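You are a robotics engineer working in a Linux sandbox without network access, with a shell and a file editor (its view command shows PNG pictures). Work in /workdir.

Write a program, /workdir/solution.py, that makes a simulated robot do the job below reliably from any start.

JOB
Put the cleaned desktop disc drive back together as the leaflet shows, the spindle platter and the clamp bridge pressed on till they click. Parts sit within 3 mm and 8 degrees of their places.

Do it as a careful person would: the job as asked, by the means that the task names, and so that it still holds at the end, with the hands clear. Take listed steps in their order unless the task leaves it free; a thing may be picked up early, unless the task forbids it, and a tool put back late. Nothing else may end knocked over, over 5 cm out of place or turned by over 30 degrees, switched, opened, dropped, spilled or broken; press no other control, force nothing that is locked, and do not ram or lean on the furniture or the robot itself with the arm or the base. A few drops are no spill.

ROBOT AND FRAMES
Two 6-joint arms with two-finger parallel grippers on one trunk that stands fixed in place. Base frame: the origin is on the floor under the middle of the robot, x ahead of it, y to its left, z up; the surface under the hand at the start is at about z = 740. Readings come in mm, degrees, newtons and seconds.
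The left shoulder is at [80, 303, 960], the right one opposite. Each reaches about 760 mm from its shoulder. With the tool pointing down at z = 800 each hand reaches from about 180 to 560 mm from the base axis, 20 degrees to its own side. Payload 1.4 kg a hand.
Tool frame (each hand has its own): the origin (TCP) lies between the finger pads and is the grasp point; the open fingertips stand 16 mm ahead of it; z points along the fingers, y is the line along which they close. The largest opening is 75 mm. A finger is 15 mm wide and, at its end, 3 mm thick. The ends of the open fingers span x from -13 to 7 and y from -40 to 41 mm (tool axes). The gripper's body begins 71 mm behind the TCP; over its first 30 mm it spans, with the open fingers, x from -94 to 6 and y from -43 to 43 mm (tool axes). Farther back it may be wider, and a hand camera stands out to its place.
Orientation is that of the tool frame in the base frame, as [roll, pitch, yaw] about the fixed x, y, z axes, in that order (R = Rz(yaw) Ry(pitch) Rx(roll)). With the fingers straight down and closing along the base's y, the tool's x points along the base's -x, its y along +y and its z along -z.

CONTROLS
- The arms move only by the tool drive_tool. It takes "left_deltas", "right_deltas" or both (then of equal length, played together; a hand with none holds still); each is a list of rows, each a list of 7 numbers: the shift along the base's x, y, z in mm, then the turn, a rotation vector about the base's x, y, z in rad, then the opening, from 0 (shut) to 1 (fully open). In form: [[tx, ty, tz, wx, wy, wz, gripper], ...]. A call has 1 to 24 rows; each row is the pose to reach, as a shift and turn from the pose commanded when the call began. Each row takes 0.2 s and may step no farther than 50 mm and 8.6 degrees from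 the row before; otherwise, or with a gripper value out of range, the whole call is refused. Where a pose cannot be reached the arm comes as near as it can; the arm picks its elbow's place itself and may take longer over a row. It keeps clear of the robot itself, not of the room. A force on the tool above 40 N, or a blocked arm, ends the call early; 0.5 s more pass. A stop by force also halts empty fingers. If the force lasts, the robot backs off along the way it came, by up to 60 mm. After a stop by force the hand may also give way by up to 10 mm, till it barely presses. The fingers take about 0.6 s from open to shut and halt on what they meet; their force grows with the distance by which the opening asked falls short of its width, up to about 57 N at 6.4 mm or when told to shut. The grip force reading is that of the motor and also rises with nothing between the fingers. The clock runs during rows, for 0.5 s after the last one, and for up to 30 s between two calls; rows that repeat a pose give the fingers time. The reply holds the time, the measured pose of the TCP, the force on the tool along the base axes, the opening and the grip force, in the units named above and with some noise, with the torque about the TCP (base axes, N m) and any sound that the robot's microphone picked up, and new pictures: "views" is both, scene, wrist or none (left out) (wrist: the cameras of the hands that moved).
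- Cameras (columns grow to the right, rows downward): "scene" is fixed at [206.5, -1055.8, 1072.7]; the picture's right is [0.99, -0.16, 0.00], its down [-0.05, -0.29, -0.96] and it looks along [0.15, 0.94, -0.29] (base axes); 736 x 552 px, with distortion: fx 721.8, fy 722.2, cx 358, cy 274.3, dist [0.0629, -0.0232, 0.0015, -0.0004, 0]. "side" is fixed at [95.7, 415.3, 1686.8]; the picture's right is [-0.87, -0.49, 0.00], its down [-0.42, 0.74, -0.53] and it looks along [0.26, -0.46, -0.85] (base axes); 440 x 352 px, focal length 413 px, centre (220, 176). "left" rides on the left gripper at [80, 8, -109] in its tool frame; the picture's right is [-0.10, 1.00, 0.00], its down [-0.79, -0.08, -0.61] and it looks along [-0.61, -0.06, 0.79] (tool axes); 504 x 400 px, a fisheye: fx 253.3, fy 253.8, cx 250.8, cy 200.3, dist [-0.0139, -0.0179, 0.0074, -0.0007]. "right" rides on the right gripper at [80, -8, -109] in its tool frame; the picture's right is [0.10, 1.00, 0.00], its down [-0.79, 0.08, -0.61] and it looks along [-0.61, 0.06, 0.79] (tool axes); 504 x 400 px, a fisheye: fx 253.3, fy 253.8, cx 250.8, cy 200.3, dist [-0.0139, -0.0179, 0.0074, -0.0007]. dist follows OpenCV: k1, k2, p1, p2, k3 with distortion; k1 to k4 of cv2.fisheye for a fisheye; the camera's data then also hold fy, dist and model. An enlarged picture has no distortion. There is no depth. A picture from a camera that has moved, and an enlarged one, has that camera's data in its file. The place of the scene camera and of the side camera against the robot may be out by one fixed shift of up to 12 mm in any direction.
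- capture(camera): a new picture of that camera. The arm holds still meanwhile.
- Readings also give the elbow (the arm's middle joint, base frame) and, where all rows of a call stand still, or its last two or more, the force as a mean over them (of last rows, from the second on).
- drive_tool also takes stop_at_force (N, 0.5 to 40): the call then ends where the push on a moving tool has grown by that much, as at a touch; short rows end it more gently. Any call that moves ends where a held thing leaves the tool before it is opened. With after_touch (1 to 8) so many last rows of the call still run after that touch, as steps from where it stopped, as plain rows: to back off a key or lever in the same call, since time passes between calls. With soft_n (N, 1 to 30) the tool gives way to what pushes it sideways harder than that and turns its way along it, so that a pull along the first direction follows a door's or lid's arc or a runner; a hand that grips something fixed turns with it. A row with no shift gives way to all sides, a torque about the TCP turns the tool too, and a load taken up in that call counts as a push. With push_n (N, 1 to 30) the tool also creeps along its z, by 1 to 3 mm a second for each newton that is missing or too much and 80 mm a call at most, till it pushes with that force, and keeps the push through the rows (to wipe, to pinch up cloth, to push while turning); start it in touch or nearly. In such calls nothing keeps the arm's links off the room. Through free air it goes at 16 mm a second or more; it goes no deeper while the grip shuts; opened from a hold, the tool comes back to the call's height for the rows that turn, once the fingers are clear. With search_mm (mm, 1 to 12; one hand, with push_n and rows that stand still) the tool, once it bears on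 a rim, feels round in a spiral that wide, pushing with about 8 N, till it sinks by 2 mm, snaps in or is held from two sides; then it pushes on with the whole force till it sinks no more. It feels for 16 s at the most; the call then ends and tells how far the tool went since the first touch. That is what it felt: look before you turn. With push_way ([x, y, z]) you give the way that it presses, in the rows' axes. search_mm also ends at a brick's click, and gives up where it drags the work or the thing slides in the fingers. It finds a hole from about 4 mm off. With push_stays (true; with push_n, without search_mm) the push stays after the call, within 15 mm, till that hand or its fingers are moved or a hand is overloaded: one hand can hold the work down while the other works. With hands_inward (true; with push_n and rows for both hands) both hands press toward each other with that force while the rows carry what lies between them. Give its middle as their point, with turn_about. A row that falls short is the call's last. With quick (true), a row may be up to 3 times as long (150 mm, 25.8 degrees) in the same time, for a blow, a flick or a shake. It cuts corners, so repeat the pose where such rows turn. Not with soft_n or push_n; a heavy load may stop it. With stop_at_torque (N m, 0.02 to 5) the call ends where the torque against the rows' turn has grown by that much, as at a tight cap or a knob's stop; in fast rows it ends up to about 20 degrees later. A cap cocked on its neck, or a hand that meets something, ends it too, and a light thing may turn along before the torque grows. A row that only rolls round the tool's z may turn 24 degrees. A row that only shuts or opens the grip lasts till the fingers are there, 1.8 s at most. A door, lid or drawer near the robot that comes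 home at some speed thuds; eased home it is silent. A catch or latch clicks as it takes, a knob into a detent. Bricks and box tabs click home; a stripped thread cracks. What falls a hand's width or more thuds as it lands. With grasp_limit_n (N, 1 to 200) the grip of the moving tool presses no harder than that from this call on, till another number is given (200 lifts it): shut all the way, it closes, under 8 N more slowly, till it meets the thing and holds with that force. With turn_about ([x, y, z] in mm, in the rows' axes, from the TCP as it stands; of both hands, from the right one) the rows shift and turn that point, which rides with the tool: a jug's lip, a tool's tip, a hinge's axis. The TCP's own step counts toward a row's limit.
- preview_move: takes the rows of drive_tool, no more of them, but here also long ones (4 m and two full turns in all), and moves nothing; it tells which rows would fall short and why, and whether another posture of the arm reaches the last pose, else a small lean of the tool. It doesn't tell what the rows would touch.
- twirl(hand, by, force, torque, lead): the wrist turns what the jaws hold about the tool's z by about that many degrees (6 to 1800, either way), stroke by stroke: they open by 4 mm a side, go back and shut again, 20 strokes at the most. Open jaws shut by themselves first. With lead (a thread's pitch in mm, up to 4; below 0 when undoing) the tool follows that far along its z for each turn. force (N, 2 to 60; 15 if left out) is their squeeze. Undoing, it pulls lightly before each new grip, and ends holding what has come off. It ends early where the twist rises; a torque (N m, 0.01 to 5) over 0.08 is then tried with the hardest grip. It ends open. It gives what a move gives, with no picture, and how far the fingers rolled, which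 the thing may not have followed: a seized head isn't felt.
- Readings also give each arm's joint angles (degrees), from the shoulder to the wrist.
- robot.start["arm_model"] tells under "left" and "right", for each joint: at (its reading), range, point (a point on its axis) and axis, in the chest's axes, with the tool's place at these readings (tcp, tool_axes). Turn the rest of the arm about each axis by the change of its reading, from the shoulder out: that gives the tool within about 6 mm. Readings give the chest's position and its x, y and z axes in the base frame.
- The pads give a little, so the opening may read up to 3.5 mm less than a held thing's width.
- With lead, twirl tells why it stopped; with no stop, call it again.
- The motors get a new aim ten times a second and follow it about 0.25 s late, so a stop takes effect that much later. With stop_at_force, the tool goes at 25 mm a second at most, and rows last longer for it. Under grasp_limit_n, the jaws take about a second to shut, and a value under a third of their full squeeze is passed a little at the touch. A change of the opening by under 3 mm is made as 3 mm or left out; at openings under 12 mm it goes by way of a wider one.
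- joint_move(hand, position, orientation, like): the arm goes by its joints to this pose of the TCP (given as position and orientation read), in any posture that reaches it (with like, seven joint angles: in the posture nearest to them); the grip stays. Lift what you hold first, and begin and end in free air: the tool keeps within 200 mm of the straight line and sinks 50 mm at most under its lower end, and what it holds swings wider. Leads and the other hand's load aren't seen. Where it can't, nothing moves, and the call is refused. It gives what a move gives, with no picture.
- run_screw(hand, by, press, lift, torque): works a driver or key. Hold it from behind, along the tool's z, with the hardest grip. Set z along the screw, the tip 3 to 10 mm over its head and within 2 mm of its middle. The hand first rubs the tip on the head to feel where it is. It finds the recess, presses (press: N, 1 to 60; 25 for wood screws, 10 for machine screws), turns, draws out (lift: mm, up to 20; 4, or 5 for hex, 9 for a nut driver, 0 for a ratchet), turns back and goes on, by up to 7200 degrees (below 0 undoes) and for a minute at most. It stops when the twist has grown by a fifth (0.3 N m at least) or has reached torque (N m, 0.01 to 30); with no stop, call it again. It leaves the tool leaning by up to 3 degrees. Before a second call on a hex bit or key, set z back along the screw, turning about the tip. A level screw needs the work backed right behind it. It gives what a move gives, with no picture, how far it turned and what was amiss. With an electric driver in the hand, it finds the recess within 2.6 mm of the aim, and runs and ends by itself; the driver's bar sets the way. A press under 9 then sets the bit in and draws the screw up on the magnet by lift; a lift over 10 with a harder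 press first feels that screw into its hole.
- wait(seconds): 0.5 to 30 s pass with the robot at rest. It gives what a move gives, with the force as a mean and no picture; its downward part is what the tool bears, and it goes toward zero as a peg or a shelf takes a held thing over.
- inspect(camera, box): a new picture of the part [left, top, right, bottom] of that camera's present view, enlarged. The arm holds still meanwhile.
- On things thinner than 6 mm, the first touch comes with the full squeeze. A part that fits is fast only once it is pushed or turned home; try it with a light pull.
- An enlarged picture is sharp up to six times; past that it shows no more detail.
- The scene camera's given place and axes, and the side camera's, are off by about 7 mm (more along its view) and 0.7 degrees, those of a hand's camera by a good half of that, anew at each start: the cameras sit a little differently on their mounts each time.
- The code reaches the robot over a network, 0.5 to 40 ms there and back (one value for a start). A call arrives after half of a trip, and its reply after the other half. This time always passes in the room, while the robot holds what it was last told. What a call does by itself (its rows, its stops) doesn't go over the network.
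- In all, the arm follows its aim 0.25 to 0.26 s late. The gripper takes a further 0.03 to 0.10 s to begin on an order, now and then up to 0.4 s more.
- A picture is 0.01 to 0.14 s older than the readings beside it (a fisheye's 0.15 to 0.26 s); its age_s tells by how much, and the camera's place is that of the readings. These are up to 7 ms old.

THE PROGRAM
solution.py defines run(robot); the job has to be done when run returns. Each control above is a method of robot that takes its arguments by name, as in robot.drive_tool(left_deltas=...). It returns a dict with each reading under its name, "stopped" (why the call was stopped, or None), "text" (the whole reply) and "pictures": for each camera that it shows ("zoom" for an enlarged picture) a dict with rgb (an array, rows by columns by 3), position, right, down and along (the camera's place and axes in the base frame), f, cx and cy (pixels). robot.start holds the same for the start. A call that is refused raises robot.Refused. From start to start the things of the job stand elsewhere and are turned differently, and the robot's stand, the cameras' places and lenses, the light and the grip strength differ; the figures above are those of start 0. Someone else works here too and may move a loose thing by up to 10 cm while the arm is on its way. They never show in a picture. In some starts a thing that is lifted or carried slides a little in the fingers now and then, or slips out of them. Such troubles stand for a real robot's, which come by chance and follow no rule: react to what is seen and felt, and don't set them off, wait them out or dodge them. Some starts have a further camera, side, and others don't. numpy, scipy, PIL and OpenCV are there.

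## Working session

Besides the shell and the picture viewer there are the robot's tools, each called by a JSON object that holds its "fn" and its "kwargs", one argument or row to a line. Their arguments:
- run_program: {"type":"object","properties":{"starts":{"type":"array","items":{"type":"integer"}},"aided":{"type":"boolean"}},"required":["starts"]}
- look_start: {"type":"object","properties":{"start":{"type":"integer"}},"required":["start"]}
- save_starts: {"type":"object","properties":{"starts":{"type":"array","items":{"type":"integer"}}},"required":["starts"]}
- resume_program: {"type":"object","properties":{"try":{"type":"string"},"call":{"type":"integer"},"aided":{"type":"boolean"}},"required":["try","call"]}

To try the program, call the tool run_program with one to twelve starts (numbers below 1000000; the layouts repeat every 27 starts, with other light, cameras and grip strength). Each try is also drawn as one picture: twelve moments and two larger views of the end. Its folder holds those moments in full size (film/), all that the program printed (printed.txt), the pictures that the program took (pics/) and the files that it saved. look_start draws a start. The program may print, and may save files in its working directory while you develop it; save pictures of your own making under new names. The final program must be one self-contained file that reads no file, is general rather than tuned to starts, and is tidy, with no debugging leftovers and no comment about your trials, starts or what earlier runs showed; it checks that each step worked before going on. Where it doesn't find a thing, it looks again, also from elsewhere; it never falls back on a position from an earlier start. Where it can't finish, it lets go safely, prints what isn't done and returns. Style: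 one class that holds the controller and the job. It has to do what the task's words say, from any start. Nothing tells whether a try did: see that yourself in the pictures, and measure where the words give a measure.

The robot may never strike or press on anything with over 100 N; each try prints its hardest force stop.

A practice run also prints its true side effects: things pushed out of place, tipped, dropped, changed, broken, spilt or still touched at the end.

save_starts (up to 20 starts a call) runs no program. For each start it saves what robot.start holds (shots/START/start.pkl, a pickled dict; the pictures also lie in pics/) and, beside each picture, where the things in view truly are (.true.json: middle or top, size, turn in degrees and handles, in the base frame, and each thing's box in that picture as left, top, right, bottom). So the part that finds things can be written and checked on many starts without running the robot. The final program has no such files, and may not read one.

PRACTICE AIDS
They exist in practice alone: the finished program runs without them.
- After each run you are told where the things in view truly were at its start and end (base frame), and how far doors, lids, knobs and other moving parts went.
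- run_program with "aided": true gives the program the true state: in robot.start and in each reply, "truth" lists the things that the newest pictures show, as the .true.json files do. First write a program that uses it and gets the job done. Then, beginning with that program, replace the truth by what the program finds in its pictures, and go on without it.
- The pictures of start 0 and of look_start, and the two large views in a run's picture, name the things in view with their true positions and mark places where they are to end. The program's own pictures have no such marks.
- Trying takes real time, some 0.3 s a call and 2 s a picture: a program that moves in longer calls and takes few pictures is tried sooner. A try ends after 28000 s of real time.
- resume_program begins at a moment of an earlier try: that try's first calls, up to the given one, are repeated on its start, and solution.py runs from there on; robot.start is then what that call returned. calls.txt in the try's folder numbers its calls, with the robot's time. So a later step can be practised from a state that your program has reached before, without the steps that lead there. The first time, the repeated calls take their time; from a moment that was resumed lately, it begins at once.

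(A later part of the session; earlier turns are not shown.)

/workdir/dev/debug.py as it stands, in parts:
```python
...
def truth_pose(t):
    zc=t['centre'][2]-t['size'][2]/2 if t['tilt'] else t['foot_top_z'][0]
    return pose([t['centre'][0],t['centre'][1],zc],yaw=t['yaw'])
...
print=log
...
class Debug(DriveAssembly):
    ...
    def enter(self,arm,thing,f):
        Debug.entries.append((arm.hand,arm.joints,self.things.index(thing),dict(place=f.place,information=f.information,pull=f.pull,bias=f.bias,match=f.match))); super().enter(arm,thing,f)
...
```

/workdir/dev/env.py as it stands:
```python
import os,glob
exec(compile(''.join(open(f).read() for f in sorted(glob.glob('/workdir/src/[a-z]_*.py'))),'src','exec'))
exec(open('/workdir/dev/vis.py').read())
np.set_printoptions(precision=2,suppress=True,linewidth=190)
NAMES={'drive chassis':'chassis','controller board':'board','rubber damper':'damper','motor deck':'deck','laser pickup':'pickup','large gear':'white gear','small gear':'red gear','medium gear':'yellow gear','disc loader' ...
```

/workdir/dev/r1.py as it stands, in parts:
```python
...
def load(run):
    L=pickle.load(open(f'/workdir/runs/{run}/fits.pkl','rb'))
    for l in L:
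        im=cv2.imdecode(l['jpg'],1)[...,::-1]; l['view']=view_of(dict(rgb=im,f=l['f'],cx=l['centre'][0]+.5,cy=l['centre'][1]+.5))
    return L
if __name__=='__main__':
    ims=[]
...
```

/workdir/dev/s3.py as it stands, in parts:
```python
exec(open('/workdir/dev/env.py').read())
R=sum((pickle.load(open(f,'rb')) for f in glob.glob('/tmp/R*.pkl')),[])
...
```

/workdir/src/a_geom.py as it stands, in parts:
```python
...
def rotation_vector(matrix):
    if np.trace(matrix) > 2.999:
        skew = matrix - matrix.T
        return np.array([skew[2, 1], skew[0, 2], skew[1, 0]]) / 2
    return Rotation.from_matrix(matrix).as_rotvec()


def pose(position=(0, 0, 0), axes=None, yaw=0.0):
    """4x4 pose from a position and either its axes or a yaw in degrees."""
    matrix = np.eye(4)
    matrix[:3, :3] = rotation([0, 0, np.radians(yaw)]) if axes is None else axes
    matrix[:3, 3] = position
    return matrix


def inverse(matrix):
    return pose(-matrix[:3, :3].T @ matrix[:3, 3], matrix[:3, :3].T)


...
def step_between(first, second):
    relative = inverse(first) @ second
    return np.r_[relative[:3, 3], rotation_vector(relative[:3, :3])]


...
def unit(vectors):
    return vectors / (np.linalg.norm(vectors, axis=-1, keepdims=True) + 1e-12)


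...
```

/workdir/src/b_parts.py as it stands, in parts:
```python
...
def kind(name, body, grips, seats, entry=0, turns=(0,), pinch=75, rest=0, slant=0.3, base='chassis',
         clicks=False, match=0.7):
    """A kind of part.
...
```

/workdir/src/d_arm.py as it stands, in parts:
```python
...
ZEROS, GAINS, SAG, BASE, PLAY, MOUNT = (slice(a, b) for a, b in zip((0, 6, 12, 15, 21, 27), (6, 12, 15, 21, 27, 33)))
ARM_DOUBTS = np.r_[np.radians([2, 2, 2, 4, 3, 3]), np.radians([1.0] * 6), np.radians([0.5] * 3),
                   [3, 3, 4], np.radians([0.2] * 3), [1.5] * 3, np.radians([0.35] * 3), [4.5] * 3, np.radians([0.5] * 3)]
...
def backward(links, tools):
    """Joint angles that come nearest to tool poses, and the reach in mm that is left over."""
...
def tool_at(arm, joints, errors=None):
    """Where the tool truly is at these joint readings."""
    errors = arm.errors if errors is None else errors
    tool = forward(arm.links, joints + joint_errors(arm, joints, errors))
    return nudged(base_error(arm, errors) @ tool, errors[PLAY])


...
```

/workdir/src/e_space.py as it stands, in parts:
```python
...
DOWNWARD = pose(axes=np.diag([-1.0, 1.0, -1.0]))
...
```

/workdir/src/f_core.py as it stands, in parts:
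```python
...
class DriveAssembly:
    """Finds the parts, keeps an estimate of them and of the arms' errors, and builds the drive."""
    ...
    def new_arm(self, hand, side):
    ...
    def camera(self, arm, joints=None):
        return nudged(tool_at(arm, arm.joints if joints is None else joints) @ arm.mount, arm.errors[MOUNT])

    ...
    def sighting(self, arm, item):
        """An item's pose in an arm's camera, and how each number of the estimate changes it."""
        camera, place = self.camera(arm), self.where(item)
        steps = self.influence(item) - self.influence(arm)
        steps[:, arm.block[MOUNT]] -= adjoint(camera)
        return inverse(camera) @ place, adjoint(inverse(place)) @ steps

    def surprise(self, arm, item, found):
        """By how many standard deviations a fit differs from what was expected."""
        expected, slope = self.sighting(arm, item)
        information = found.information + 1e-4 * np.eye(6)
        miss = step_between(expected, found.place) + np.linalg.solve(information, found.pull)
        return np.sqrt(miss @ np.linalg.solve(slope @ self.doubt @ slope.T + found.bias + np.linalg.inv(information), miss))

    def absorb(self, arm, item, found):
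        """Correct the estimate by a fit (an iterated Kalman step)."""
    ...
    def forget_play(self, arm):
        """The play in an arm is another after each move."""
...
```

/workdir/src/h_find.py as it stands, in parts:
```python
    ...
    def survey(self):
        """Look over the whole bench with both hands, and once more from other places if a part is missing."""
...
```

{"fn": "run_program", "kwargs": {
  "starts": [3,12,14,15,16,17,18,19,20,21],
  "aided": true
}}

```text
start 3: the program ran to its end; ended at 60 s after 99 calls; force stops 0; side effects: none; picture: runs/022_start3/film.png
truly, at the start (base frame, mm): drive chassis middle [464.0, 74.0, 762.0], turned -95.0 degrees; controller board middle [551.0, -214.0, 753.0], turned -77.0 degrees; rubber damper middle [579.0, 74.0, 744.0], turned -55.0 degrees; rubber damper middle [456.0, -291.0, 744.0], turned 45.0 degrees; rubber damper middle [302.0, 74.0, 744.0], turned -43.0 degrees; rubber damper middle [543.0, -397.0, 744.0], turned -41.0 degrees; motor deck middle [385.0, -384.0, 748.0], turned 142.0 degrees; laser pickup middle [388.0, -225.0, 745.0], turned 97.0 degrees; large gear middle [531.0, -62.0, 747.0], turned 45.0 degrees; small gear middle [320.0, -120.0, 747.0], turned 47.0 degrees; medium gear middle [470.0, -231.0, 747.0], turned 41.0 degrees; disc loader middle [484.0, 280.0, 756.0], turned -86.0 degrees; clamp disc middle [312.0, 306.0, 746.0], turned -67.0 degrees; spindle platter middle [648.0, -289.0, 745.0], turned 32.0 degrees; clamp bridge middle [501.0, 413.0, 753.0], turned -7.0 degrees; antistatic pad middle [551.0, -214.0, 744.0], turned -77.0 degrees
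truly, at the end (base frame, mm): drive chassis middle [464.0, 74.0, 762.0], turned -95.0 degrees; controller board middle [551.0, -214.0, 753.0], turned -77.0 degrees; rubber damper middle [456.0, -291.0, 744.0], turned 45.0 degrees; rubber damper middle [302.0, 74.0, 744.0], turned -43.0 degrees; rubber damper middle [543.0, -397.0, 744.0], turned -41.0 degrees; motor deck middle [385.0, -384.0, 748.0], turned 142.0 degrees; laser pickup middle [388.0, -225.0, 745.0], turned 97.0 degrees; large gear middle [531.0, -62.0, 747.0], turned 45.0 degrees; small gear middle [320.0, -120.0, 747.0], turned 47.0 degrees; medium gear middle [470.0, -231.0, 747.0], turned 41.0 degrees; disc loader middle [484.0, 280.0, 756.0], turned -86.0 degrees; clamp disc middle [312.0, 306.0, 746.0], turned -67.0 degrees; spindle platter middle [648.0, -289.0, 745.0], turned 32.0 degrees; clamp bridge middle [501.0, 413.0, 753.0], turned -7.0 degrees; antistatic pad middle [501.0, 413.0, 744.0], turned -97.0 degrees; antistatic pad middle [488.0, 280.0, 747.0], turned -86.0 degrees
lost [] off ['board [30.2 21.   0.1] 3', 'damper [14.8 23.7 -0. ] 0', 'damper [34. 16. -0.] 0'] t=57 real 161

start 12: the program ran to its end; ended at 58 s after 80 calls; force stops 0; side effects: none; picture: runs/022_start12/film.png
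truly, at the start (base frame, mm): drive chassis middle [503.0, -100.0, 762.0], turned -92.0 degrees; controller board middle [627.0, -314.0, 753.0], turned -93.0 degrees; rubber damper middle [464.0, -401.0, 744.0], turned 28.0 degrees; rubber damper middle [623.0, -190.0, 744.0], turned 57.0 degrees; rubber damper middle [618.0, -240.0, 744.0], turned -133.0 degrees; rubber damper middle [313.0, -371.0, 744.0], turned 28.0 degrees; motor deck middle [507.0, -274.0, 758.0], turned 106.0 degrees; laser pickup middle [384.0, -538.0, 745.0], turned -40.0 degrees; large gear middle [350.0, -299.0, 747.0], turned -123.0 degrees; small gear middle [567.0, -502.0, 747.0], turned -166.0 degrees; medium gear middle [287.0, -196.0, 747.0], turned 168.0 degrees; disc loader middle [352.0, 93.0, 746.0], turned 178.0 degrees; clamp disc middle [373.0, -37.0, 746.0], turned 55.0 degrees; spindle platter middle [365.0, -442.0, 745.0], turned -119.0 degrees; clamp bridge middle [438.0, 275.0, 753.0], turned -8.0 degrees; antistatic pad middle [493.0, 100.0, 747.0], turned -90.0 degrees
truly, at the end (base frame, mm): drive chassis middle [503.0, -100.0, 762.0], turned -92.0 degrees; controller board middle [627.0, -314.0, 753.0], turned -93.0 degrees; rubber damper middle [464.0, -401.0, 744.0], turned 28.0 degrees; rubber damper middle [618.0, -240.0, 744.0], turned -133.0 degrees; rubber damper middle [313.0, -371.0, 744.0], turned 28.0 degrees; motor deck middle [507.0, -274.0, 758.0], turned 106.0 degrees; laser pickup middle [384.0, -538.0, 745.0], turned -40.0 degrees; large gear middle [350.0, -299.0, 747.0], turned -123.0 degrees; small gear middle [567.0, -502.0, 747.0], turned -166.0 degrees; medium gear middle [287.0, -196.0, 747.0], turned 168.0 degrees; disc loader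 middle [352.0, 93.0, 746.0], turned 178.0 degrees; clamp disc middle [373.0, -37.0, 746.0], turned 55.0 degrees; spindle platter middle [365.0, -442.0, 745.0], turned -119.0 degrees; clamp bridge middle [438.0, 275.0, 753.0], turned -8.0 degrees; antistatic pad middle [498.0, -294.0, 745.0], turned -105.0 degrees; antistatic pad middle [438.0, 275.0, 744.0], turned -98.0 degrees
lost [] off ['chassis [-38.5  -8.2   0.1] -3', 'board [-56.   -9.6   3. ] -4', 'damper [-57.6  -7.3   0. ] 0'] t=54 real 146

start 14: the program ran to its end; ended at 59 s after 96 calls; force stops 0; side effects: none; picture: runs/022_start14/film.png
truly, at the start (base frame, mm): drive chassis middle [442.0, 163.0, 762.0], turned 13.0 degrees; controller board middle [566.0, -127.0, 753.0], turned -125.0 degrees; rubber damper middle [595.0, 144.0, 744.0], turned 36.0 degrees; rubber damper middle [582.0, -198.0, 744.0], turned -122.0 degrees; rubber damper middle [403.0, -113.0, 744.0], turned 177.0 degrees; rubber damper middle [487.0, -111.0, 744.0], turned 57.0 degrees; motor deck middle [370.0, -221.0, 748.0], turned 14.0 degrees; laser pickup middle [573.0, 74.0, 745.0], turned -67.0 degrees; large gear middle [302.0, 91.0, 747.0], turned -139.0 degrees; small gear middle [353.0, 16.0, 747.0], turned 97.0 degrees; medium gear middle [427.0, -35.0, 747.0], turned 130.0 degrees; disc loader middle [523.0, 368.0, 756.0], turned -99.0 degrees; clamp disc middle [387.0, 544.0, 746.0], turned 91.0 degrees; spindle platter middle [274.0, -16.0, 745.0], turned -49.0 degrees; clamp bridge middle [447.0, 484.0, 753.0], turned 1.0 degrees; flat return box left lid wing middle [361.0, -597.0, 741.0], turned to 0.0 degrees (shut 90.0, open 0.0)
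truly, at the end (base frame, mm): drive chassis middle [442.0, 163.0, 762.0], turned 13.0 degrees; controller board middle [566.0, -127.0, 753.0], turned -125.0 degrees; rubber damper middle [595.0, 144.0, 744.0], turned 36.0 degrees; rubber damper middle [582.0, -198.0, 744.0], turned -122.0 degrees; rubber damper middle [403.0, -113.0, 744.0], turned 177.0 degrees; rubber damper middle [487.0, -111.0, 744.0], turned 57.0 degrees; motor deck middle [370.0, -221.0, 748.0], turned 14.0 degrees; laser pickup middle [573.0, 74.0, 745.0], turned -67.0 degrees; large gear middle [302.0, 91.0, 747.0], turned -139.0 degrees; small gear middle [353.0, 16.0, 747.0], turned 97.0 degrees; medium gear middle [427.0, -35.0, 747.0], turned 130.0 degrees; disc loader middle [523.0, 368.0, 756.0], turned -99.0 degrees; clamp disc middle [387.0, 544.0, 746.0], turned 91.0 degrees; spindle platter middle [274.0, -16.0, 745.0], turned -49.0 degrees; clamp bridge middle [447.0, 484.0, 753.0], turned 1.0 degrees; flat return box lid flap middle [468.0, -507.0, 741.0], turned to 0.0 degrees (shut 90.0, open 0.0)
truly, parts that move: flat return box left lid wing turns from 90 (shut) to 0 (open) degrees: 0 at the start, 0 to 0 on the way, 0 at the end; flat return box lid flap turns from 90 (shut) to 0 (open) degrees: 0 at the start, 0 to 0 on the way, 0 at the end
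lost [] off [] t=56 real 158

start 15: the program ran to its end; ended at 59 s after 100 calls; force stops 0; side effects: none; picture: runs/022_start15/film.png
truly, at the start (base frame, mm): drive chassis middle [571.0, 39.0, 762.0], turned -84.0 degrees; controller board middle [548.0, -268.0, 753.0], turned -63.0 degrees; rubber damper middle [497.0, 163.0, 744.0], turned 105.0 degrees; rubber damper middle [450.0, 9.0, 744.0], turned -102.0 degrees; rubber damper middle [380.0, -354.0, 744.0], turned 154.0 degrees; rubber damper middle [720.0, -159.0, 744.0], turned -53.0 degrees; motor deck middle [579.0, -141.0, 758.0], turned -88.0 degrees; laser pickup middle [577.0, -388.0, 745.0], turned 107.0 degrees; large gear middle [391.0, 125.0, 747.0], turned -95.0 degrees; small gear middle [413.0, 42.0, 747.0], turned 153.0 degrees; medium gear middle [427.0, -171.0, 747.0], turned 123.0 degrees; disc loader middle [629.0, 239.0, 756.0], turned -85.0 degrees; clamp disc middle [461.0, 231.0, 746.0], turned 18.0 degrees; spindle platter middle [625.0, -327.0, 745.0], turned 137.0 degrees; clamp bridge middle [545.0, 405.0, 753.0], turned -11.0 degrees; flat return box left lid wing middle [461.0, -697.0, 741.0], turned to 0.0 degrees (shut 90.0, open 0.0)
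truly, at the end (base frame, mm): drive chassis middle [571.0, 39.0, 762.0], turned -84.0 degrees; controller board middle [548.0, -268.0, 753.0], turned -63.0 degrees; rubber damper middle [497.0, 163.0, 744.0], turned 105.0 degrees; rubber damper middle [450.0, 9.0, 744.0], turned -102.0 degrees; rubber damper middle [380.0, -354.0, 744.0], turned 154.0 degrees; rubber damper middle [720.0, -159.0, 744.0], turned -53.0 degrees; motor deck middle [579.0, -141.0, 758.0], turned -88.0 degrees; laser pickup middle [577.0, -388.0, 745.0], turned 107.0 degrees; large gear middle [391.0, 125.0, 747.0], turned -95.0 degrees; small gear middle [413.0, 42.0, 747.0], turned 153.0 degrees; medium gear middle [427.0, -171.0, 747.0], turned 123.0 degrees; disc loader middle [629.0, 239.0, 756.0], turned -85.0 degrees; clamp disc middle [461.0, 231.0, 746.0], turned 18.0 degrees; spindle platter middle [625.0, -327.0, 745.0], turned 137.0 degrees; clamp bridge middle [545.0, 405.0, 753.0], turned -11.0 degrees; antistatic pad middle [548.0, -268.0, 744.0], turned -63.0 degrees
truly, parts that move: flat return box left lid wing turns from 90 (shut) to 0 (open) degrees: 0 at the start, 0 to 0 on the way, 0 at the end
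lost [] off ['bridge [ 2.8 -3.4 -4.4] -1'] t=55 real 160

start 16: the program ran to its end; ended at 56 s after 91 calls; force stops 0; side effects: none; picture: runs/022_start16/film.png
truly, at the start (base frame, mm): drive chassis middle [401.0, 225.0, 762.0], turned 6.0 degrees; controller board middle [464.0, -150.0, 753.0], turned -96.0 degrees; rubber damper middle [326.0, 25.0, 744.0], turned -147.0 degrees; rubber damper middle [451.0, 25.0, 744.0], turned -145.0 degrees; rubber damper middle [509.0, -271.0, 744.0], turned -86.0 degrees; rubber damper middle [332.0, 86.0, 744.0], turned 74.0 degrees; motor deck middle [359.0, -65.0, 756.0], turned 6.0 degrees; laser pickup middle [253.0, 81.0, 745.0], turned 122.0 degrees; large gear middle [308.0, -162.0, 747.0], turned 19.0 degrees; small gear middle [336.0, -281.0, 747.0], turned 146.0 degrees; medium gear middle [573.0, -187.0, 747.0], turned 22.0 degrees; disc loader middle [430.0, 408.0, 756.0], turned -87.0 degrees; clamp disc middle [546.0, 209.0, 746.0], turned -105.0 degrees; spindle platter middle [501.0, -84.0, 745.0], turned -171.0 degrees; clamp bridge middle [443.0, 556.0, 753.0], turned -30.0 degrees; flat return box left lid wing middle [311.0, -547.0, 741.0], turned to 0.0 degrees (shut 90.0, open 0.0)
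truly, at the end (base frame, mm): drive chassis middle [401.0, 225.0, 762.0], turned 6.0 degrees; controller board middle [464.0, -150.0, 753.0], turned -96.0 degrees; rubber damper middle [326.0, 25.0, 744.0], turned -147.0 degrees; rubber damper middle [451.0, 25.0, 744.0], turned -145.0 degrees; rubber damper middle [509.0, -271.0, 744.0], turned -86.0 degrees; rubber damper middle [332.0, 86.0, 744.0], turned 74.0 degrees; motor deck middle [359.0, -65.0, 756.0], turned 6.0 degrees; laser pickup middle [253.0, 81.0, 745.0], turned 122.0 degrees; large gear middle [308.0, -162.0, 747.0], turned 19.0 degrees; small gear middle [336.0, -281.0, 747.0], turned 146.0 degrees; medium gear middle [573.0, -187.0, 747.0], turned 22.0 degrees; disc loader middle [430.0, 408.0, 756.0], turned -87.0 degrees; clamp disc middle [546.0, 209.0, 746.0], turned -105.0 degrees; spindle platter middle [501.0, -84.0, 745.0], turned -171.0 degrees; clamp bridge middle [443.0, 556.0, 753.0], turned -30.0 degrees; flat return box lid flap middle [418.0, -457.0, 741.0], turned to 0.0 degrees (shut 90.0, open 0.0)
truly, parts that move: flat return box left lid wing turns from 90 (shut) to 0 (open) degrees: 0 at the start, 0 to 0 on the way, 0 at the end; flat return box lid flap turns from 90 (shut) to 0 (open) degrees: 0 at the start, 0 to 0 on the way, 0 at the end
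lost [] off [] t=52 real 148

start 17: the program ran to its end; ended at 57 s after 95 calls; force stops 0; side effects: none; picture: runs/022_start17/film.png
truly, at the start (base frame, mm): drive chassis middle [593.0, 71.0, 762.0], turned -102.0 degrees; controller board middle [476.0, -304.0, 753.0], turned -66.0 degrees; rubber damper middle [658.0, -305.0, 744.0], turned -166.0 degrees; rubber damper middle [580.0, -229.0, 744.0], turned 38.0 degrees; rubber damper middle [538.0, -266.0, 744.0], turned -22.0 degrees; rubber damper middle [382.0, -17.0, 744.0], turned -15.0 degrees; motor deck middle [478.0, -118.0, 758.0], turned 61.0 degrees; laser pickup middle [391.0, -252.0, 745.0], turned 146.0 degrees; large gear middle [436.0, 9.0, 747.0], turned -164.0 degrees; small gear middle [646.0, -215.0, 747.0], turned -175.0 degrees; medium gear middle [390.0, -402.0, 747.0], turned -34.0 degrees; disc loader middle [589.0, 272.0, 756.0], turned -89.0 degrees; clamp disc middle [360.0, 76.0, 746.0], turned -153.0 degrees; spindle platter middle [349.0, -125.0, 745.0], turned -87.0 degrees; clamp bridge middle [447.0, 404.0, 753.0], turned 21.0 degrees; antistatic pad middle [480.0, -93.0, 745.0], turned -64.0 degrees
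truly, at the end (base frame, mm): drive chassis middle [593.0, 71.0, 762.0], turned -102.0 degrees; controller board middle [476.0, -304.0, 753.0], turned -66.0 degrees; rubber damper middle [658.0, -305.0, 744.0], turned -166.0 degrees; rubber damper middle [580.0, -229.0, 744.0], turned 38.0 degrees; rubber damper middle [538.0, -266.0, 744.0], turned -22.0 degrees; rubber damper middle [382.0, -17.0, 744.0], turned -15.0 degrees; motor deck middle [478.0, -118.0, 758.0], turned 61.0 degrees; laser pickup middle [391.0, -252.0, 745.0], turned 146.0 degrees; large gear middle [436.0, 9.0, 747.0], turned -164.0 degrees; small gear middle [646.0, -215.0, 747.0], turned -175.0 degrees; medium gear middle [390.0, -402.0, 747.0], turned -34.0 degrees; disc loader middle [589.0, 272.0, 756.0], turned -89.0 degrees; clamp disc middle [360.0, 76.0, 746.0], turned -153.0 degrees; spindle platter middle [349.0, -125.0, 745.0], turned -87.0 degrees; clamp bridge middle [447.0, 404.0, 753.0], turned 21.0 degrees; antistatic pad middle [447.0, 404.0, 744.0], turned -69.0 degrees
lost [] off [] t=54 real 162

start 18: the program ran to its end; ended at 58 s after 95 calls; force stops 0; side effects: none; picture: runs/022_start18/film.png
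truly, at the start (base frame, mm): drive chassis middle [560.0, -84.0, 762.0], turned -111.0 degrees; controller board middle [697.0, -388.0, 753.0], turned -54.0 degrees; rubber damper middle [424.0, -233.0, 744.0], turned -110.0 degrees; rubber damper middle [359.0, -148.0, 744.0], turned -102.0 degrees; rubber damper middle [448.0, -459.0, 744.0], turned -149.0 degrees; rubber damper middle [543.0, -353.0, 744.0], turned -75.0 degrees; motor deck middle [426.0, -351.0, 748.0], turned 84.0 degrees; laser pickup middle [369.0, -535.0, 745.0], turned 120.0 degrees; large gear middle [355.0, -82.0, 747.0], turned 127.0 degrees; small gear middle [407.0, -455.0, 747.0], turned 49.0 degrees; medium gear middle [499.0, -227.0, 747.0], turned -41.0 degrees; disc loader middle [497.0, 116.0, 756.0], turned -87.0 degrees; clamp disc middle [416.0, -112.0, 746.0], turned 83.0 degrees; spindle platter middle [526.0, -547.0, 745.0], turned -97.0 degrees; clamp bridge middle [519.0, 264.0, 753.0], turned 36.0 degrees; antistatic pad middle [519.0, 264.0, 744.0], turned -54.0 degrees
truly, at the end (base frame, mm): drive chassis middle [560.0, -84.0, 762.0], turned -111.0 degrees; controller board middle [697.0, -388.0, 753.0], turned -54.0 degrees; rubber damper middle [424.0, -233.0, 744.0], turned -110.0 degrees; rubber damper middle [359.0, -148.0, 744.0], turned -102.0 degrees; rubber damper middle [448.0, -459.0, 744.0], turned -149.0 degrees; rubber damper middle [543.0, -353.0, 744.0], turned -75.0 degrees; motor deck middle [426.0, -351.0, 748.0], turned 84.0 degrees; laser pickup middle [369.0, -535.0, 745.0], turned 120.0 degrees; large gear middle [355.0, -82.0, 747.0], turned 127.0 degrees; small gear middle [407.0, -455.0, 747.0], turned 49.0 degrees; medium gear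 middle [499.0, -227.0, 747.0], turned -41.0 degrees; disc loader middle [497.0, 116.0, 756.0], turned -87.0 degrees; clamp disc middle [416.0, -112.0, 746.0], turned 83.0 degrees; spindle platter middle [526.0, -547.0, 745.0], turned -97.0 degrees; clamp bridge middle [519.0, 264.0, 753.0], turned 36.0 degrees; antistatic pad middle [593.0, -285.0, 745.0], turned -90.0 degrees
lost [] off [] t=54 real 153

start 19: the program ran to its end; ended at 55 s after 90 calls; force stops 0; side effects: none; picture: runs/022_start19/film.png
truly, at the start (base frame, mm): drive chassis middle [443.0, 174.0, 762.0], turned -91.0 degrees; controller board middle [589.0, -149.0, 753.0], turned -61.0 degrees; rubber damper middle [555.0, 196.0, 744.0], turned 162.0 degrees; rubber damper middle [392.0, 49.0, 744.0], turned -128.0 degrees; rubber damper middle [694.0, -197.0, 744.0], turned 140.0 degrees; rubber damper middle [279.0, -43.0, 744.0], turned -102.0 degrees; motor deck middle [558.0, -3.0, 758.0], turned -47.0 degrees; laser pickup middle [416.0, -110.0, 745.0], turned 97.0 degrees; large gear middle [288.0, 245.0, 747.0], turned 178.0 degrees; small gear middle [537.0, -229.0, 747.0], turned 135.0 degrees; medium gear middle [346.0, -289.0, 747.0], turned 20.0 degrees; disc loader middle [427.0, 350.0, 756.0], turned -77.0 degrees; clamp disc middle [590.0, 334.0, 746.0], turned 31.0 degrees; spindle platter middle [300.0, -137.0, 745.0], turned -174.0 degrees; clamp bridge middle [530.0, 475.0, 753.0], turned 0.0 degrees; antistatic pad middle [431.0, 351.0, 747.0], turned -77.0 degrees
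truly, at the end (base frame, mm): drive chassis middle [443.0, 174.0, 762.0], turned -91.0 degrees; controller board middle [589.0, -149.0, 753.0], turned -61.0 degrees; rubber damper middle [555.0, 196.0, 744.0], turned 162.0 degrees; rubber damper middle [392.0, 49.0, 744.0], turned -128.0 degrees; rubber damper middle [694.0, -197.0, 744.0], turned 140.0 degrees; rubber damper middle [279.0, -43.0, 744.0], turned -102.0 degrees; motor deck middle [558.0, -3.0, 758.0], turned -47.0 degrees; laser pickup middle [416.0, -110.0, 745.0], turned 97.0 degrees; large gear middle [288.0, 245.0, 747.0], turned 178.0 degrees; small gear middle [537.0, -229.0, 747.0], turned 135.0 degrees; medium gear middle [346.0, -289.0, 747.0], turned 20.0 degrees; disc loader middle [427.0, 350.0, 756.0], turned -77.0 degrees; clamp disc middle [590.0, 334.0, 746.0], turned 31.0 degrees; spindle platter middle [300.0, -137.0, 745.0], turned -174.0 degrees; clamp bridge middle [530.0, 475.0, 753.0], turned 0.0 degrees; antistatic pad middle [431.0, 351.0, 747.0], turned -77.0 degrees
truly, parts that move: flat return box left lid wing turns from 90 (shut) to 0 (open) degrees: 0 at the start, 0 to 0 on the way, 0 at the end
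lost [] off [] t=52 real 145

start 20: the program ran to its end; ended at 57 s after 89 calls; force stops 0; side effects: none; picture: runs/022_start20/film.png
truly, at the start (base frame, mm): drive chassis middle [495.0, 79.0, 762.0], turned -83.0 degrees; controller board middle [562.0, -227.0, 753.0], turned -105.0 degrees; rubber damper middle [648.0, 58.0, 744.0], turned -160.0 degrees; rubber damper middle [286.0, -330.0, 744.0], turned 88.0 degrees; rubber damper middle [290.0, -235.0, 744.0], turned -113.0 degrees; rubber damper middle [391.0, -394.0, 744.0], turned -19.0 degrees; motor deck middle [420.0, -267.0, 748.0], turned 113.0 degrees; laser pickup middle [676.0, -231.0, 745.0], turned -16.0 degrees; large gear middle [362.0, -140.0, 747.0], turned -175.0 degrees; small gear middle [468.0, -375.0, 747.0], turned 76.0 degrees; medium gear middle [358.0, 91.0, 747.0], turned 49.0 degrees; disc loader middle [534.0, 247.0, 756.0], turned -92.0 degrees; clamp disc middle [307.0, 377.0, 746.0], turned -34.0 degrees; spindle platter middle [318.0, -75.0, 745.0], turned 88.0 degrees; clamp bridge middle [435.0, 430.0, 753.0], turned -1.0 degrees; antistatic pad middle [543.0, -135.0, 745.0], turned -90.0 degrees
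truly, at the end (base frame, mm): drive chassis middle [495.0, 79.0, 762.0], turned -83.0 degrees; controller board middle [562.0, -227.0, 753.0], turned -105.0 degrees; rubber damper middle [648.0, 58.0, 744.0], turned -160.0 degrees; rubber damper middle [286.0, -330.0, 744.0], turned 88.0 degrees; rubber damper middle [290.0, -235.0, 744.0], turned -113.0 degrees; rubber damper middle [391.0, -394.0, 744.0], turned -19.0 degrees; motor deck middle [420.0, -267.0, 748.0], turned 113.0 degrees; laser pickup middle [676.0, -231.0, 745.0], turned -16.0 degrees; large gear middle [362.0, -140.0, 747.0], turned -175.0 degrees; small gear middle [468.0, -375.0, 747.0], turned 76.0 degrees; medium gear middle [358.0, 91.0, 747.0], turned 49.0 degrees; disc loader middle [534.0, 247.0, 756.0], turned -92.0 degrees; clamp disc middle [307.0, 377.0, 746.0], turned -34.0 degrees; spindle platter middle [318.0, -75.0, 745.0], turned 88.0 degrees; clamp bridge middle [435.0, 430.0, 753.0], turned -1.0 degrees; antistatic pad middle [435.0, 430.0, 744.0], turned -91.0 degrees
lost [] off [] t=54 real 143

start 21: the program ran to its end; ended at 58 s after 103 calls; force stops 0; side effects: none; picture: runs/022_start21/film.png
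truly, at the start (base frame, mm): drive chassis middle [454.0, -10.0, 762.0], turned 94.0 degrees; controller board middle [550.0, -380.0, 753.0], turned -126.0 degrees; rubber damper middle [464.0, -364.0, 744.0], turned 13.0 degrees; rubber damper middle [313.0, -369.0, 744.0], turned 78.0 degrees; rubber damper middle [573.0, -79.0, 744.0], turned -46.0 degrees; rubber damper middle [618.0, -262.0, 744.0], turned -11.0 degrees; motor deck middle [416.0, -259.0, 754.0], turned -36.0 degrees; laser pickup middle [467.0, -439.0, 745.0], turned -93.0 degrees; large gear middle [549.0, -157.0, 747.0], turned 77.0 degrees; small gear middle [560.0, -480.0, 747.0], turned 136.0 degrees; medium gear middle [314.0, -46.0, 747.0], turned 176.0 degrees; disc loader middle [546.0, 171.0, 756.0], turned -83.0 degrees; clamp disc middle [619.0, -100.0, 746.0], turned -21.0 degrees; spindle platter middle [409.0, -450.0, 745.0], turned 133.0 degrees; clamp bridge middle [471.0, 293.0, 753.0], turned -7.0 degrees; antistatic pad middle [471.0, 293.0, 744.0], turned -97.0 degrees
truly, at the end (base frame, mm): drive chassis middle [454.0, -10.0, 762.0], turned 94.0 degrees; controller board middle [550.0, -380.0, 753.0], turned -126.0 degrees; rubber damper middle [464.0, -364.0, 744.0], turned 13.0 degrees; rubber damper middle [313.0, -369.0, 744.0], turned 78.0 degrees; rubber damper middle [573.0, -79.0, 744.0], turned -46.0 degrees; rubber damper middle [618.0, -262.0, 744.0], turned -11.0 degrees; motor deck middle [416.0, -259.0, 754.0], turned -36.0 degrees; laser pickup middle [467.0, -439.0, 745.0], turned -93.0 degrees; large gear middle [549.0, -157.0, 747.0], turned 77.0 degrees; small gear middle [560.0, -480.0, 747.0], turned 136.0 degrees; medium gear middle [314.0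, -46.0, 747.0], turned 176.0 degrees; disc loader middle [546.0, 171.0, 756.0], turned -83.0 degrees; clamp disc middle [619.0, -100.0, 746.0], turned -21.0 degrees; spindle platter middle [409.0, -450.0, 745.0], turned 133.0 degrees; clamp bridge middle [471.0, 293.0, 753.0], turned -7.0 degrees; antistatic pad middle [550.0, -380.0, 744.0], turned -126.0 degrees
lost [] off [] t=54 real 165
```

```bash
cd /workdir; export OMP_NUM_THREADS=1 OPENBLAS_NUM_THREADS=1; cat > dev/e1.py <<'E'
exec(open('/workdir/dev/env.py').read())
def truth_pose(t):
    zc=t['centre'][2]-t['size'][2]/2 if t['tilt'] else t['foot_top_z'][0]
    return pose([t['centre'][0],t['centre'][1],zc],yaw=t['yaw'])
class Rb: pass
def replay(f,verbose=False):
    D=pickle.load(open(f,'rb')); r=Rb(); r.start=D['start']; j=DriveAssembly(r); S=[]
    for hand,q,i,fd in D['entries']:
        arm=j.arms[hand=='right']; arm.joints=q; j.forget_play(arm); F=Record(**fd)
        if i<0: j.absorb(arm,arm,F); continue
        t=j.things[i]
        if not t.lost:
            if not t.kind.turns:
                e=j.sighting(arm,t)[0]; tw=F.place[:3,:3].T@e[:3,:3]; y=np.degrees(np.arctan2(tw[1,0]-tw[0,1],tw[0,0]+tw[1,1]))
            s=j.surprise(arm,t,F); S.append(s)
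            if verbose and s>3: print(hand[0],t.kind.name,'%.1f m=%.2f'%(s,F.match),step_between(j.sighting(arm,t)[0],F.place)*[1,1,1,57,57,57])
        j.enter(arm,t,F)
    E=[]
    for t in r.start['truth']:
        if t['name'] in NAMES:
            T=truth_pose(t); c=[x for x in j.things if x.kind.name==NAMES[t['name']] and not x.lost]
            if c: E.append(min((x.pose[:3,3]-T[:3,3] for x in c),key=np.linalg.norm))
    E=np.array(E); print(f.split('/')[-2],'n',len(S),'surprise',np.percentile(S,[50,90,100]),'err',E.mean(0),E.std(0))
    if verbose:
        for a in j.arms: print(a.hand,'zeros',np.degrees(a.errors[ZEROS]),'sd',np.degrees(np.sqrt(np.diag(j.doubt)[a.block][ZEROS])),'base',a.errors[BASE]*[1,1,1,57,57,57],'gain',np.degrees(a.errors[GAINS]))
    return j
if __name__=='__main__':
    for s in sys.argv[1:]: replay('/workdir/runs/022_start%s/survey.pkl'%s,True)
    if len(sys.argv)<2:
        for f in sorted(glob.glob('/workdir/runs/022_start*/survey.pkl')): replay(f)
E
timeout 200 python3 dev/e1.py 3 12 | head -50
```

```text
l damper 3.9 m=0.97 [ 0.45 -2.58 -2.27 -0.17  0.16 23.82]
l red gear 4.0 m=0.93 [-4.23  7.52  1.2   0.3   0.26  0.57]
r chassis 6.9 m=0.93 [ 8.03 -6.22 12.77  2.69  2.6  -5.05]
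r loader 3.3 m=0.89 [ 3.81  2.46  7.88  2.45  0.93 -1.47]
r deck 3.0 m=0.98 [ 2.24  2.49 -8.51 -2.05  1.48 -0.38]
r red gear 3.4 m=0.93 [-3.15 -0.3   0.18 -0.43 -0.9   0.53]
r chassis 5.8 m=0.93 [19.11  8.56 -2.46  1.58 -1.74 -0.67]
r board 3.0 m=0.95 [ 2.71 -2.75  5.35  0.63 -0.16  0.1 ]
r board 4.7 m=0.91 [ 24.67 -13.12  -1.83  -0.24  -1.65   0.38]
r chassis 3.3 m=0.92 [11.99 -0.22 -2.32 -0.23 -0.93 -0.26]
r deck 4.5 m=0.98 [-1.62  7.66  5.36  0.32 -0.25  0.05]
r red gear 3.0 m=0.87 [-2.05  0.05 -0.45 -0.61  0.59 -0.19]
022_start3 n 52 surprise [1.61 3.85 6.87] err [22.69 16.71 -0.29] [12.82  5.32  0.87]
left zeros [-2.21  1.02 -1.06  0.91  0.37 -6.48] sd [0.42 0.81 1.13 0.88 0.3  0.38] base [ 2.97 -4.86  0.99  0.05 -0.07  0.02] gain [-0.98  0.02 -0.07 -0.42  0.06 -0.87]
right zeros [-2.67  5.07 -5.97  3.77 -0.7   0.87] sd [0.41 0.8  1.1  0.87 0.3  0.37] base [18.84  0.11  5.39  0.18 -0.07  0.03] gain [-3.2  -1.58 -0.3  -0.23 -1.49 -2.84]
l bridge 5.9 m=0.80 [  8.8  -30.35   8.16   1.85   2.27   0.63]
l loader 4.5 m=0.90 [18.61 16.36 -3.49 -0.69 -1.21 -0.66]
l bridge 7.1 m=0.83 [ 0.52 13.64 -9.89 -6.22  1.11  4.97]
r chassis 5.3 m=0.95 [-24.17  33.57  -1.24  -0.77   1.89   3.83]
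r damper 5.1 m=0.97 [ 12.91 -12.16   0.9    1.53   1.68  -0.14]
r chassis 11.6 m=0.91 [-29.81  29.97  -2.6   -1.02  -0.15   0.6 ]
r loader 7.8 m=0.90 [-27.99 -25.62  -0.6   -0.01  -0.75   0.24]
r board 10.3 m=0.84 [-31.68  20.58  -7.19  -0.97  -1.24   2.95]
r yellow gear 7.8 m=0.76 [  6.25 -14.52   2.54   1.68   0.91  -0.43]
r clamp 6.7 m=0.97 [ 6.38 13.68 -7.36  0.02  1.68  0.13]
022_start12 n 22 surprise [ 2.74  7.78 11.6 ] err [-47.5   -5.1    0.26] [13.23  7.33  0.75]
left zeros [ 2.13 -3.21  3.31 -0.72 -0.63  5.65] sd [0.53 0.89 1.23 0.96 0.37 0.54] base [-4.66 10.9  -4.05  0.1  -0.05 -0.02] gain [ 1.49  0.25 -0.74 -0.22 -0.96  0.17]
right zeros [-2.54 -3.7   5.04 -0.19 -2.35 -5.52] sd [0.52 0.87 1.16 0.94 0.36 0.5 ] base [-9.75 -1.5  -1.02  0.25  0.07  0.03] gain [ 2.38  0.81  1.34  1.09 -2.07  3.6 ]
```

```bash
cd /workdir; export OMP_NUM_THREADS=1 OPENBLAS_NUM_THREADS=1; cat > dev/e2.py <<'E'
exec(open('/workdir/dev/env.py').read())
from scipy.optimize import least_squares
def truth_pose(t):
    zc=t['centre'][2]-t['size'][2]/2 if t['tilt'] else t['foot_top_z'][0]
    return pose([t['centre'][0],t['centre'][1],zc],yaw=t['yaw'])
class Rb: pass
r=Rb(); j=None; OUT=[]
np.set_printoptions(precision=1)
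for f in sorted(glob.glob('/workdir/runs/022_start*/survey.pkl')):
    D=pickle.load(open(f,'rb')); r.start=D['start']
    if j is None: j=DriveAssembly(r)
    j.robot=r; T={}
    for t in r.start['truth']:
        if t['name'] in NAMES and not t['tilt']: T.setdefault(NAMES[t['name']],[]).append(truth_pose(t))
    for hand,side in (('left',1),('right',-1)):
        arm=j.new_arm(hand,side); en=[e for e in D['entries'] if e[0]==hand and (e[2]<0 or (j.things[e[2]].kind.name in T and j.things[e[2]].kind.name not in('damper','bridge')))]
        sd=ARM_DOUBTS.copy(); sd[ZEROS]=np.radians(5); sd[BASE][:3]=15; sd[PLAY]=1e-4
        def res(x):
            arm.errors=x*sd; R=[x]
            for _,q,i,fd in en:
                cam=j.camera(arm,q); P=tool_at(arm,q) if i<0 else T[j.things[i].kind.name][0]
                e=inverse(cam)@P; a,b=e[:3,3],fd['place'][:3,3]; d=np.linalg.norm(b)
                R.append((unit(a)-unit(b))*d/(.3 if i<0 else 1.5)); R.append([(np.linalg.norm(a)-d)/(1 if i<0 else .015*d)])
                if i<0: R.append(step_between(e,fd['place'])[3:]/np.radians(.4))
            return np.concatenate(R)
        s=least_squares(res,np.zeros(len(sd)),loss='soft_l1',f_scale=2,max_nfev=12); res(s.x); e=arm.errors
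        tool=pose((400,side*200,790))@DOWNWARD; q=backward(arm.links,tool)[0]; t=tool_at(arm,q)
        print(f.split('/')[-2][9:],hand[0],len(en),'rms %.2f'%np.sqrt(np.mean(s.fun[33:]**2)),'Z',np.degrees(e[ZEROS]),'B',e[BASE][:3],'G',np.degrees(e[GAINS]),'M',e[MOUNT][:3],'tcp',t[:3,3]-tool[:3,3],np.degrees(rotation_vector(t[:3,:3]@tool[:3,:3].T)))
        OUT.append(e)
np.save('/tmp/errs.npy',OUT); print(np.std(OUT,0)/ARM_DOUBTS)
E
timeout 550 python3 dev/e2.py | cut -c1-230 | head -50
```

```text
12 l 14 rms 0.66 Z [ 0.1 -0.4  0.2 -0.4 -0.9  6.3] B [ 1.   6.  -2.4] G [ 0.1 -0.  -0.  -0.  -0.1 -0.1] M [ 4.6 -0.4  2.8] tcp [ 2.1 -2.4 -0.5] [-1.1 -0.4  6.2]
12 r 15 rms 0.30 Z [-0.6 -1.3  1.2  0.4 -1.6 -0.6] B [ 7.8  1.7 -1.1] G [-0.3  0.  -0.  -0.   0.  -0.1] M [-1.  -2.1 -5.5] tcp [ 2.8 -1.2  3.4] [-1.7 -0.2 -0.1]
14 l 28 rms 0.34 Z [-0.1 -1.1  1.2  4.  -0.3 -0.4] B [23.  -1.6 -5.1] G [-0.   0.5 -1.2  0.1 -0.9  0.1] M [-1.4 -6.1  2.9] tcp [5.4 3.4 3.2] [ 0.8  3.5 -0.3]
14 r 21 rms 0.23 Z [-0.8  0.5 -0.4  2.  -2.   2.4] B [8.  2.5 1. ] G [ 0.   0.3 -0.5 -0.4 -0.4  0.1] M [-5.9  0.9  7.7] tcp [ 2.1 -2.1  1.3] [-2.5  1.4  3.2]
15 l 22 rms 0.25 Z [ 0.2 -0.3 -0.3  1.8  0.4  1.8] B [ 8.   1.7 -3.3] G [-0.1  0.1 -0.5 -0.6 -0.4  0.2] M [-2.   2.3  6.3] tcp [3.9 1.7 1.2] [0.7 1.  1.7]
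15 r 30 rms 0.32 Z [-0.1 -0.5  0.5  2.6 -0.2 -2.9] B [14.9 -2.  -0.7] G [ 0.2  0.3 -0.5 -0.2 -0.8 -0.1] M [-2.3 -2.2 -1.3] tcp [ 4.3 -2.3  4. ] [-0.9  2.1 -2.7]
16 l 23 rms 0.36 Z [ 1.1 -1.   0.4  1.3  2.4  0.5] B [10.   0.2 -5.1] G [ 0.5  0.2 -0.4 -0.7 -0.9  0.4] M [-0.6  2.9 -5.9] tcp [5.8 0.6 2.1] [ 2.4 -0.2 -0.6]
16 r 24 rms 0.30 Z [ 0.4 -0.7 -0.2 -0.7  1.   1.6] B [-2.7  1.5 -5.1] G [ 0.2  0.4 -0.6  0.1 -0.8  0.2] M [-1.3 -2.   5.7] tcp [5.6 2.4 0.5] [ 1.2 -1.7  1.2]
17 l 24 rms 0.24 Z [ 0.6 -0.5  0.3  1.5  1.9  1. ] B [ 8.4 -1.3 -1.3] G [ 0.1  0.1 -0.3 -0.6 -0.5  0.2] M [ 1.3 -3.1 -2.4] tcp [2.6 1.3 2.6] [2.2 0.6 0.4]
17 r 30 rms 0.25 Z [ 0.1 -0.5  0.2  3.1 -0.7 -1.9] B [14.3  0.9 -3.5] G [ 0.   0.2 -0.6 -0.4 -0.7 -0. ] M [-1.9 -4.5 -5.8] tcp [ 4.  -3.2  2.6] [-1.4  2.2 -2. ]
18 l 18 rms 0.28 Z [-0.2  0.3 -0.1  1.6 -1.2 -0.2] B [9.6 1.3 0.4] G [-0.1  0.4 -0.8  0.  -0.7  0.3] M [2.8 2.7 1.1] tcp [4.3 1.  0.9] [-0.7  1.8  0.1]
18 r 28 rms 0.28 Z [ 0.1  0.  -0.6  0.7  0.1 -0.8] B [ 1.5  0.  -0.9] G [ 0.2  0.1 -0.3 -0.3 -0.4  0.1] M [-3.8  1.6  4.9] tcp [2.6 1.  1.5] [ 0.1  0.2 -0.9]
19 l 25 rms 0.27 Z [ 0.4 -0.2  0.9  4.9  1.7 -0.4] B [24.2 -2.3 -2.2] G [-0.2  0.3 -0.6 -0.9 -0.3 -0.1] M [ 1.9 -0.2  4.2] tcp [0.9 7.3 2.2] [ 3.2  4.8 -0.9]
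19 r 24 rms 0.25 Z [-0.  -0.2 -0.5  1.9 -0.3 -2.1] B [ 6.9 -0.9 -3. ] G [ 0.2  0.2 -0.6 -0.2 -0.5  0.1] M [ 3.1 -7.3  1.3] tcp [ 4.4 -0.6  2.1] [-0.7  0.8 -2.1]
20 l 25 rms 0.39 Z [ 0.1  0.3  0.2  3.3 -0.5  0.4] B [16.4  1.8  1. ] G [-0.3  0.1 -0.3 -0.4 -0.2 -0.1] M [ 4.6 -0.9 -3.5] tcp [0.7 3.9 2. ] [0.5 3.8 0.4]
20 r 25 rms 0.25 Z [-0.2 -0.2 -1.5 -1.7 -0.6  1. ] B [-10.2   1.5  -4.9] G [ 0.4 -0.1 -0.  -0.3 -0.1  0.2] M [-0.2  0.   1.3] tcp [7.  5.  0.7] [ 0.1 -3.6  1.3]
21 l 16 rms 0.26 Z [ 0.3 -0.7 -0.3 -0.4  0.5  1.9] B [ 1.2  2.  -3.9] G [ 0.2  0.1 -0.3 -0.  -0.4  0. ] M [ 2.5  1.2 -2.8] tcp [ 7.  -1.8  1.4] [ 0.1 -1.6  1.6]
21 r 31 rms 0.25 Z [-0.1 -0.8  1.2  1.5 -1.1  2.4] B [12.1  4.4 -0.5] G [ 0.1  0.6 -0.8 -0.4 -0.7 -0.1] M [ 3.4 -0.3 -2.7] tcp [ 2.9 -2.5  2.9] [-1.5  1.4  2.6]
3 l 27 rms 0.29 Z [ 0.2  0.2  0.   1.6  0.2 -7. ] B [ 8.6 -4.4 -0.1] G [-0.2  0.2 -0.2 -0.6 -0.3 -0.1] M [ 1.6 -0.6 -2.7] tcp [2.1 2.6 1.6] [ 0.7  1.6 -7.2]
3 r 27 rms 0.30 Z [ 0.4  0.1  0.9  3.4 -0.2  1.1] B [18.7  3.4  3.2] G [ 0.1  0.2 -0.1 -0.7 -0.7  0.2] M [-3.4  1.1 -3.9] tcp [-0.8 -5.5  3.3] [-1.4  4.3  0.7]
[0.2 0.2 0.3 0.4 0.4 0.9 0.2 0.2 0.3 0.3 0.3 0.2 0.1 0.  0.  2.7 0.8 0.6 0.4 0.3 0.  0.  0.  0.  0.  0.  0.  0.6 0.6 0.9 0.5 0.8 0.4]
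```

```bash
cd /workdir; export OMP_NUM_THREADS=1 OPENBLAS_NUM_THREADS=1; sed -e 's/^r=Rb(); j=None; OUT=\[\]/r=Rb(); j=None; OUT=[]\n_ta=tool_at\ndef tool_at(arm,joints,errors=None):\n    errors=arm.errors if errors is None else errors; t=_ta(arm,joints,errors); e=errors.copy(); e[3:6]=0; t[:3,3]=_ta(arm,joints,e)[:3,3]; return t/' dev/e2.py > dev/e3.py; sed -i "s/'rms %.2f'%np.sqrt(np.mean(s.fun\[33:\]\*\*2))/'cost %.1f %.1f'%(np.sum(s.fun[33:]**2),np.sum(s.fun[:33]**2))/" dev/e2.py dev/e3.py; (timeout 550 python3 dev/e2.py > /tmp/e2.txt & timeout 550 python3 dev/e3.py > /tmp/e3.txt; wait); paste <(cut -c1-24 /tmp/e2.txt) <(cut -c8-140 /tmp/e3.txt) | head -20
```

```text
12 l 14 cost 31.2 3.3 Z 	 cost 12.5 4.0 Z [ 0.4  0.1 -0.1 -0.8 -1.2  6.7] B [ 1.7  2.7 -2.3] G [ 0.1  0.  -0.2 -0.1 -0.1 -0.1] M [ 5.2 -0.3  3.2] tcp [ 1.7 -0
12 r 15 cost 6.9 4.8 Z [	 cost 7.6 4.7 Z [ 0.2 -1.2  1.7 -0.2 -1.5  0.2] B [8.  1.7 1.5] G [-0.3  0.   0.   0.   0.  -0.1] M [-1.  -2.2 -5.5] tcp [ 1.5 -2.1  
14 l 28 cost 15.0 9.3 Z 	 cost 15.0 12.7 Z [-0.1 -1.5  5.1  0.7 -0.2 -0.4] B [22.7 -2.1  9.4] G [-0.   0.6 -2.   0.  -1.1  0. ] M [-1.4 -6.1  2.9] tcp [-0.3  
14 r 21 cost 5.3 7.7 Z [	 cost 8.5 9.7 Z [-0.6  0.1  1.5  0.7 -2.1  2.8] B [ 8.9 -3.3  7.1] G [-0.1  0.2 -0.3 -1.1 -0.8  0.4] M [-5.9  0.9  7.7] tcp [-2. -3. 
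15 l 22 cost 6.2 6.3 Z [	 cost 6.5 6.9 Z [ 0.1 -0.7  1.5  0.5  0.3  1.6] B [8.  1.  1.8] G [-0.1  0.1 -0.6 -0.8 -0.5  0.3] M [-2.   2.3  6.3] tcp [1.2 2.6 2.2
15 r 30 cost 14.0 5.6 Z 	 cost 14.5 6.8 Z [-0.1 -0.5  3.  -0.  -0.2 -2.9] B [14.9 -0.3 10.5] G [ 0.2  0.1 -0.6 -0.6 -0.9 -0.1] M [-2.3 -2.2 -1.3] tcp [-2.  -4
16 l 23 cost 13.9 6.7 Z 	 cost 22.2 11.3 Z [ 0.7 -1.3  1.5  0.7  2.4  0. ] B [10.7  4.4 -1. ] G [ 0.4 -0.1  0.1 -1.8 -1.4  0.7] M [-0.5  2.9 -5.9] tcp [1.8 1.
16 r 24 cost 9.9 8.3 Z [	 cost 11.1 7.8 Z [ 0.3 -0.4 -0.8 -0.5  1.   1.4] B [-2.8  2.1 -6.2] G [ 0.3  0.4 -0.7  0.4 -0.6  0.1] M [-1.2 -2.   5.8] tcp [ 6.4  2
17 l 24 cost 6.5 5.5 Z [	 cost 8.3 8.0 Z [ 0.4 -0.9  2.   0.1  1.9  0.7] B [10.6  1.6  4.3] G [ 0.  -0.2 -0.  -1.3 -0.8  0.5] M [ 1.4 -3.1 -2.5] tcp [-1.5  2.
17 r 30 cost 8.2 6.1 Z [	 cost 15.1 5.9 Z [ 0.1 -0.2  2.6  0.3 -0.7 -1.8] B [12.7  0.4 10.1] G [-0.2  0.2 -0.7 -0.7 -0.4 -0.1] M [-1.7 -4.5 -5.9] tcp [-2.7 -4
18 l 18 cost 6.9 4.7 Z [	 cost 7.0 5.4 Z [ 0.1  1.   1.6 -1.  -1.1  0.1] B [ 9.3 -0.2 11.6] G [-0.   0.4 -0.9  0.  -0.6  0.2] M [2.9 2.8 1.1] tcp [-1.8  2.5  
18 r 28 cost 10.1 3.3 Z 	 cost 8.6 4.3 Z [ 0.1 -0.2  0.5 -0.2  0.1 -0.8] B [2.5 1.1 1.5] G [ 0.3  0.1 -0.6 -0.3 -0.5  0.2] M [-3.9  1.7  5. ] tcp [1.4 0.6 2.5
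19 l 25 cost 8.1 7.6 Z [	 cost 11.4 13.8 Z [ 0.3 -0.4  5.4  0.8  1.7 -0.5] B [24.9  2.3 17.2] G [-0.2  0.2 -0.4 -2.3 -0.7  0. ] M [ 1.9 -0.2  4.2] tcp [-10.4 
19 r 24 cost 7.0 5.8 Z [	 cost 7.2 6.3 Z [ 0.  -0.4  1.4  0.4 -0.3 -2.1] B [6.9 0.2 3.5] G [ 0.2  0.2 -0.8 -0.4 -0.7  0.1] M [ 3.1 -7.3  1.2] tcp [ 1.2 -1.4  
20 l 25 cost 17.7 4.0 Z 	 cost 8.1 9.0 Z [-0.1 -1.1  4.3  0.8 -0.4  0.6] B [19.  -0.7  9.4] G [ 0.   0.2 -1.2 -0.4 -0.9 -0.1] M [ 5.3 -0.7 -3.4] tcp [-2.3  5.
20 r 25 cost 7.5 2.9 Z [	 cost 7.6 3.5 Z [-0.2  0.1 -3.3 -0.2 -0.7  1.1] B [ -9.9  -0.3 -11. ] G [ 0.3 -0.2  0.3 -0.2 -0.2  0.3] M [-0.3  0.   1.3] tcp [ 9.7 
21 l 16 cost 5.2 2.5 Z [	 cost 5.1 2.4 Z [ 0.3 -0.6 -0.4 -0.3  0.6  1.9] B [ 2.2  1.4 -3.6] G [ 0.2  0.  -0.2 -0.1 -0.4  0.1] M [ 2.5  1.2 -2.8] tcp [ 6.6 -2.
21 r 31 cost 8.7 5.7 Z [	 cost 14.1 4.6 Z [-0.1 -0.1  2.3 -0.4 -1.2  2.6] B [11.4 -0.3  9.7] G [-0.   0.2 -0.5 -0.8 -0.3 -0.2] M [ 3.4 -0.2 -2.7] tcp [-2.7 -3
3 l 27 cost 10.5 5.8 Z [	cost 10.8 6.4 Z [ 0.2  0.   1.6  0.1  0.1 -7.1] B [9.1 1.3 6.5] G [-0.2  0.2 -0.2 -0.9 -0.4 -0.1] M [ 1.6 -0.6 -2.7] tcp [-1.5  3.7  
3 r 27 cost 11.2 6.6 Z [	cost 10.2 8.8 Z [ 0.3  0.6  4.  -0.1 -0.4  1. ] B [18.2  1.8 18.8] G [ 0.1  0.2 -0.2 -1.1 -0.7  0.1] M [-3.5  1.1 -4. ] tcp [-9.  -7.
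```

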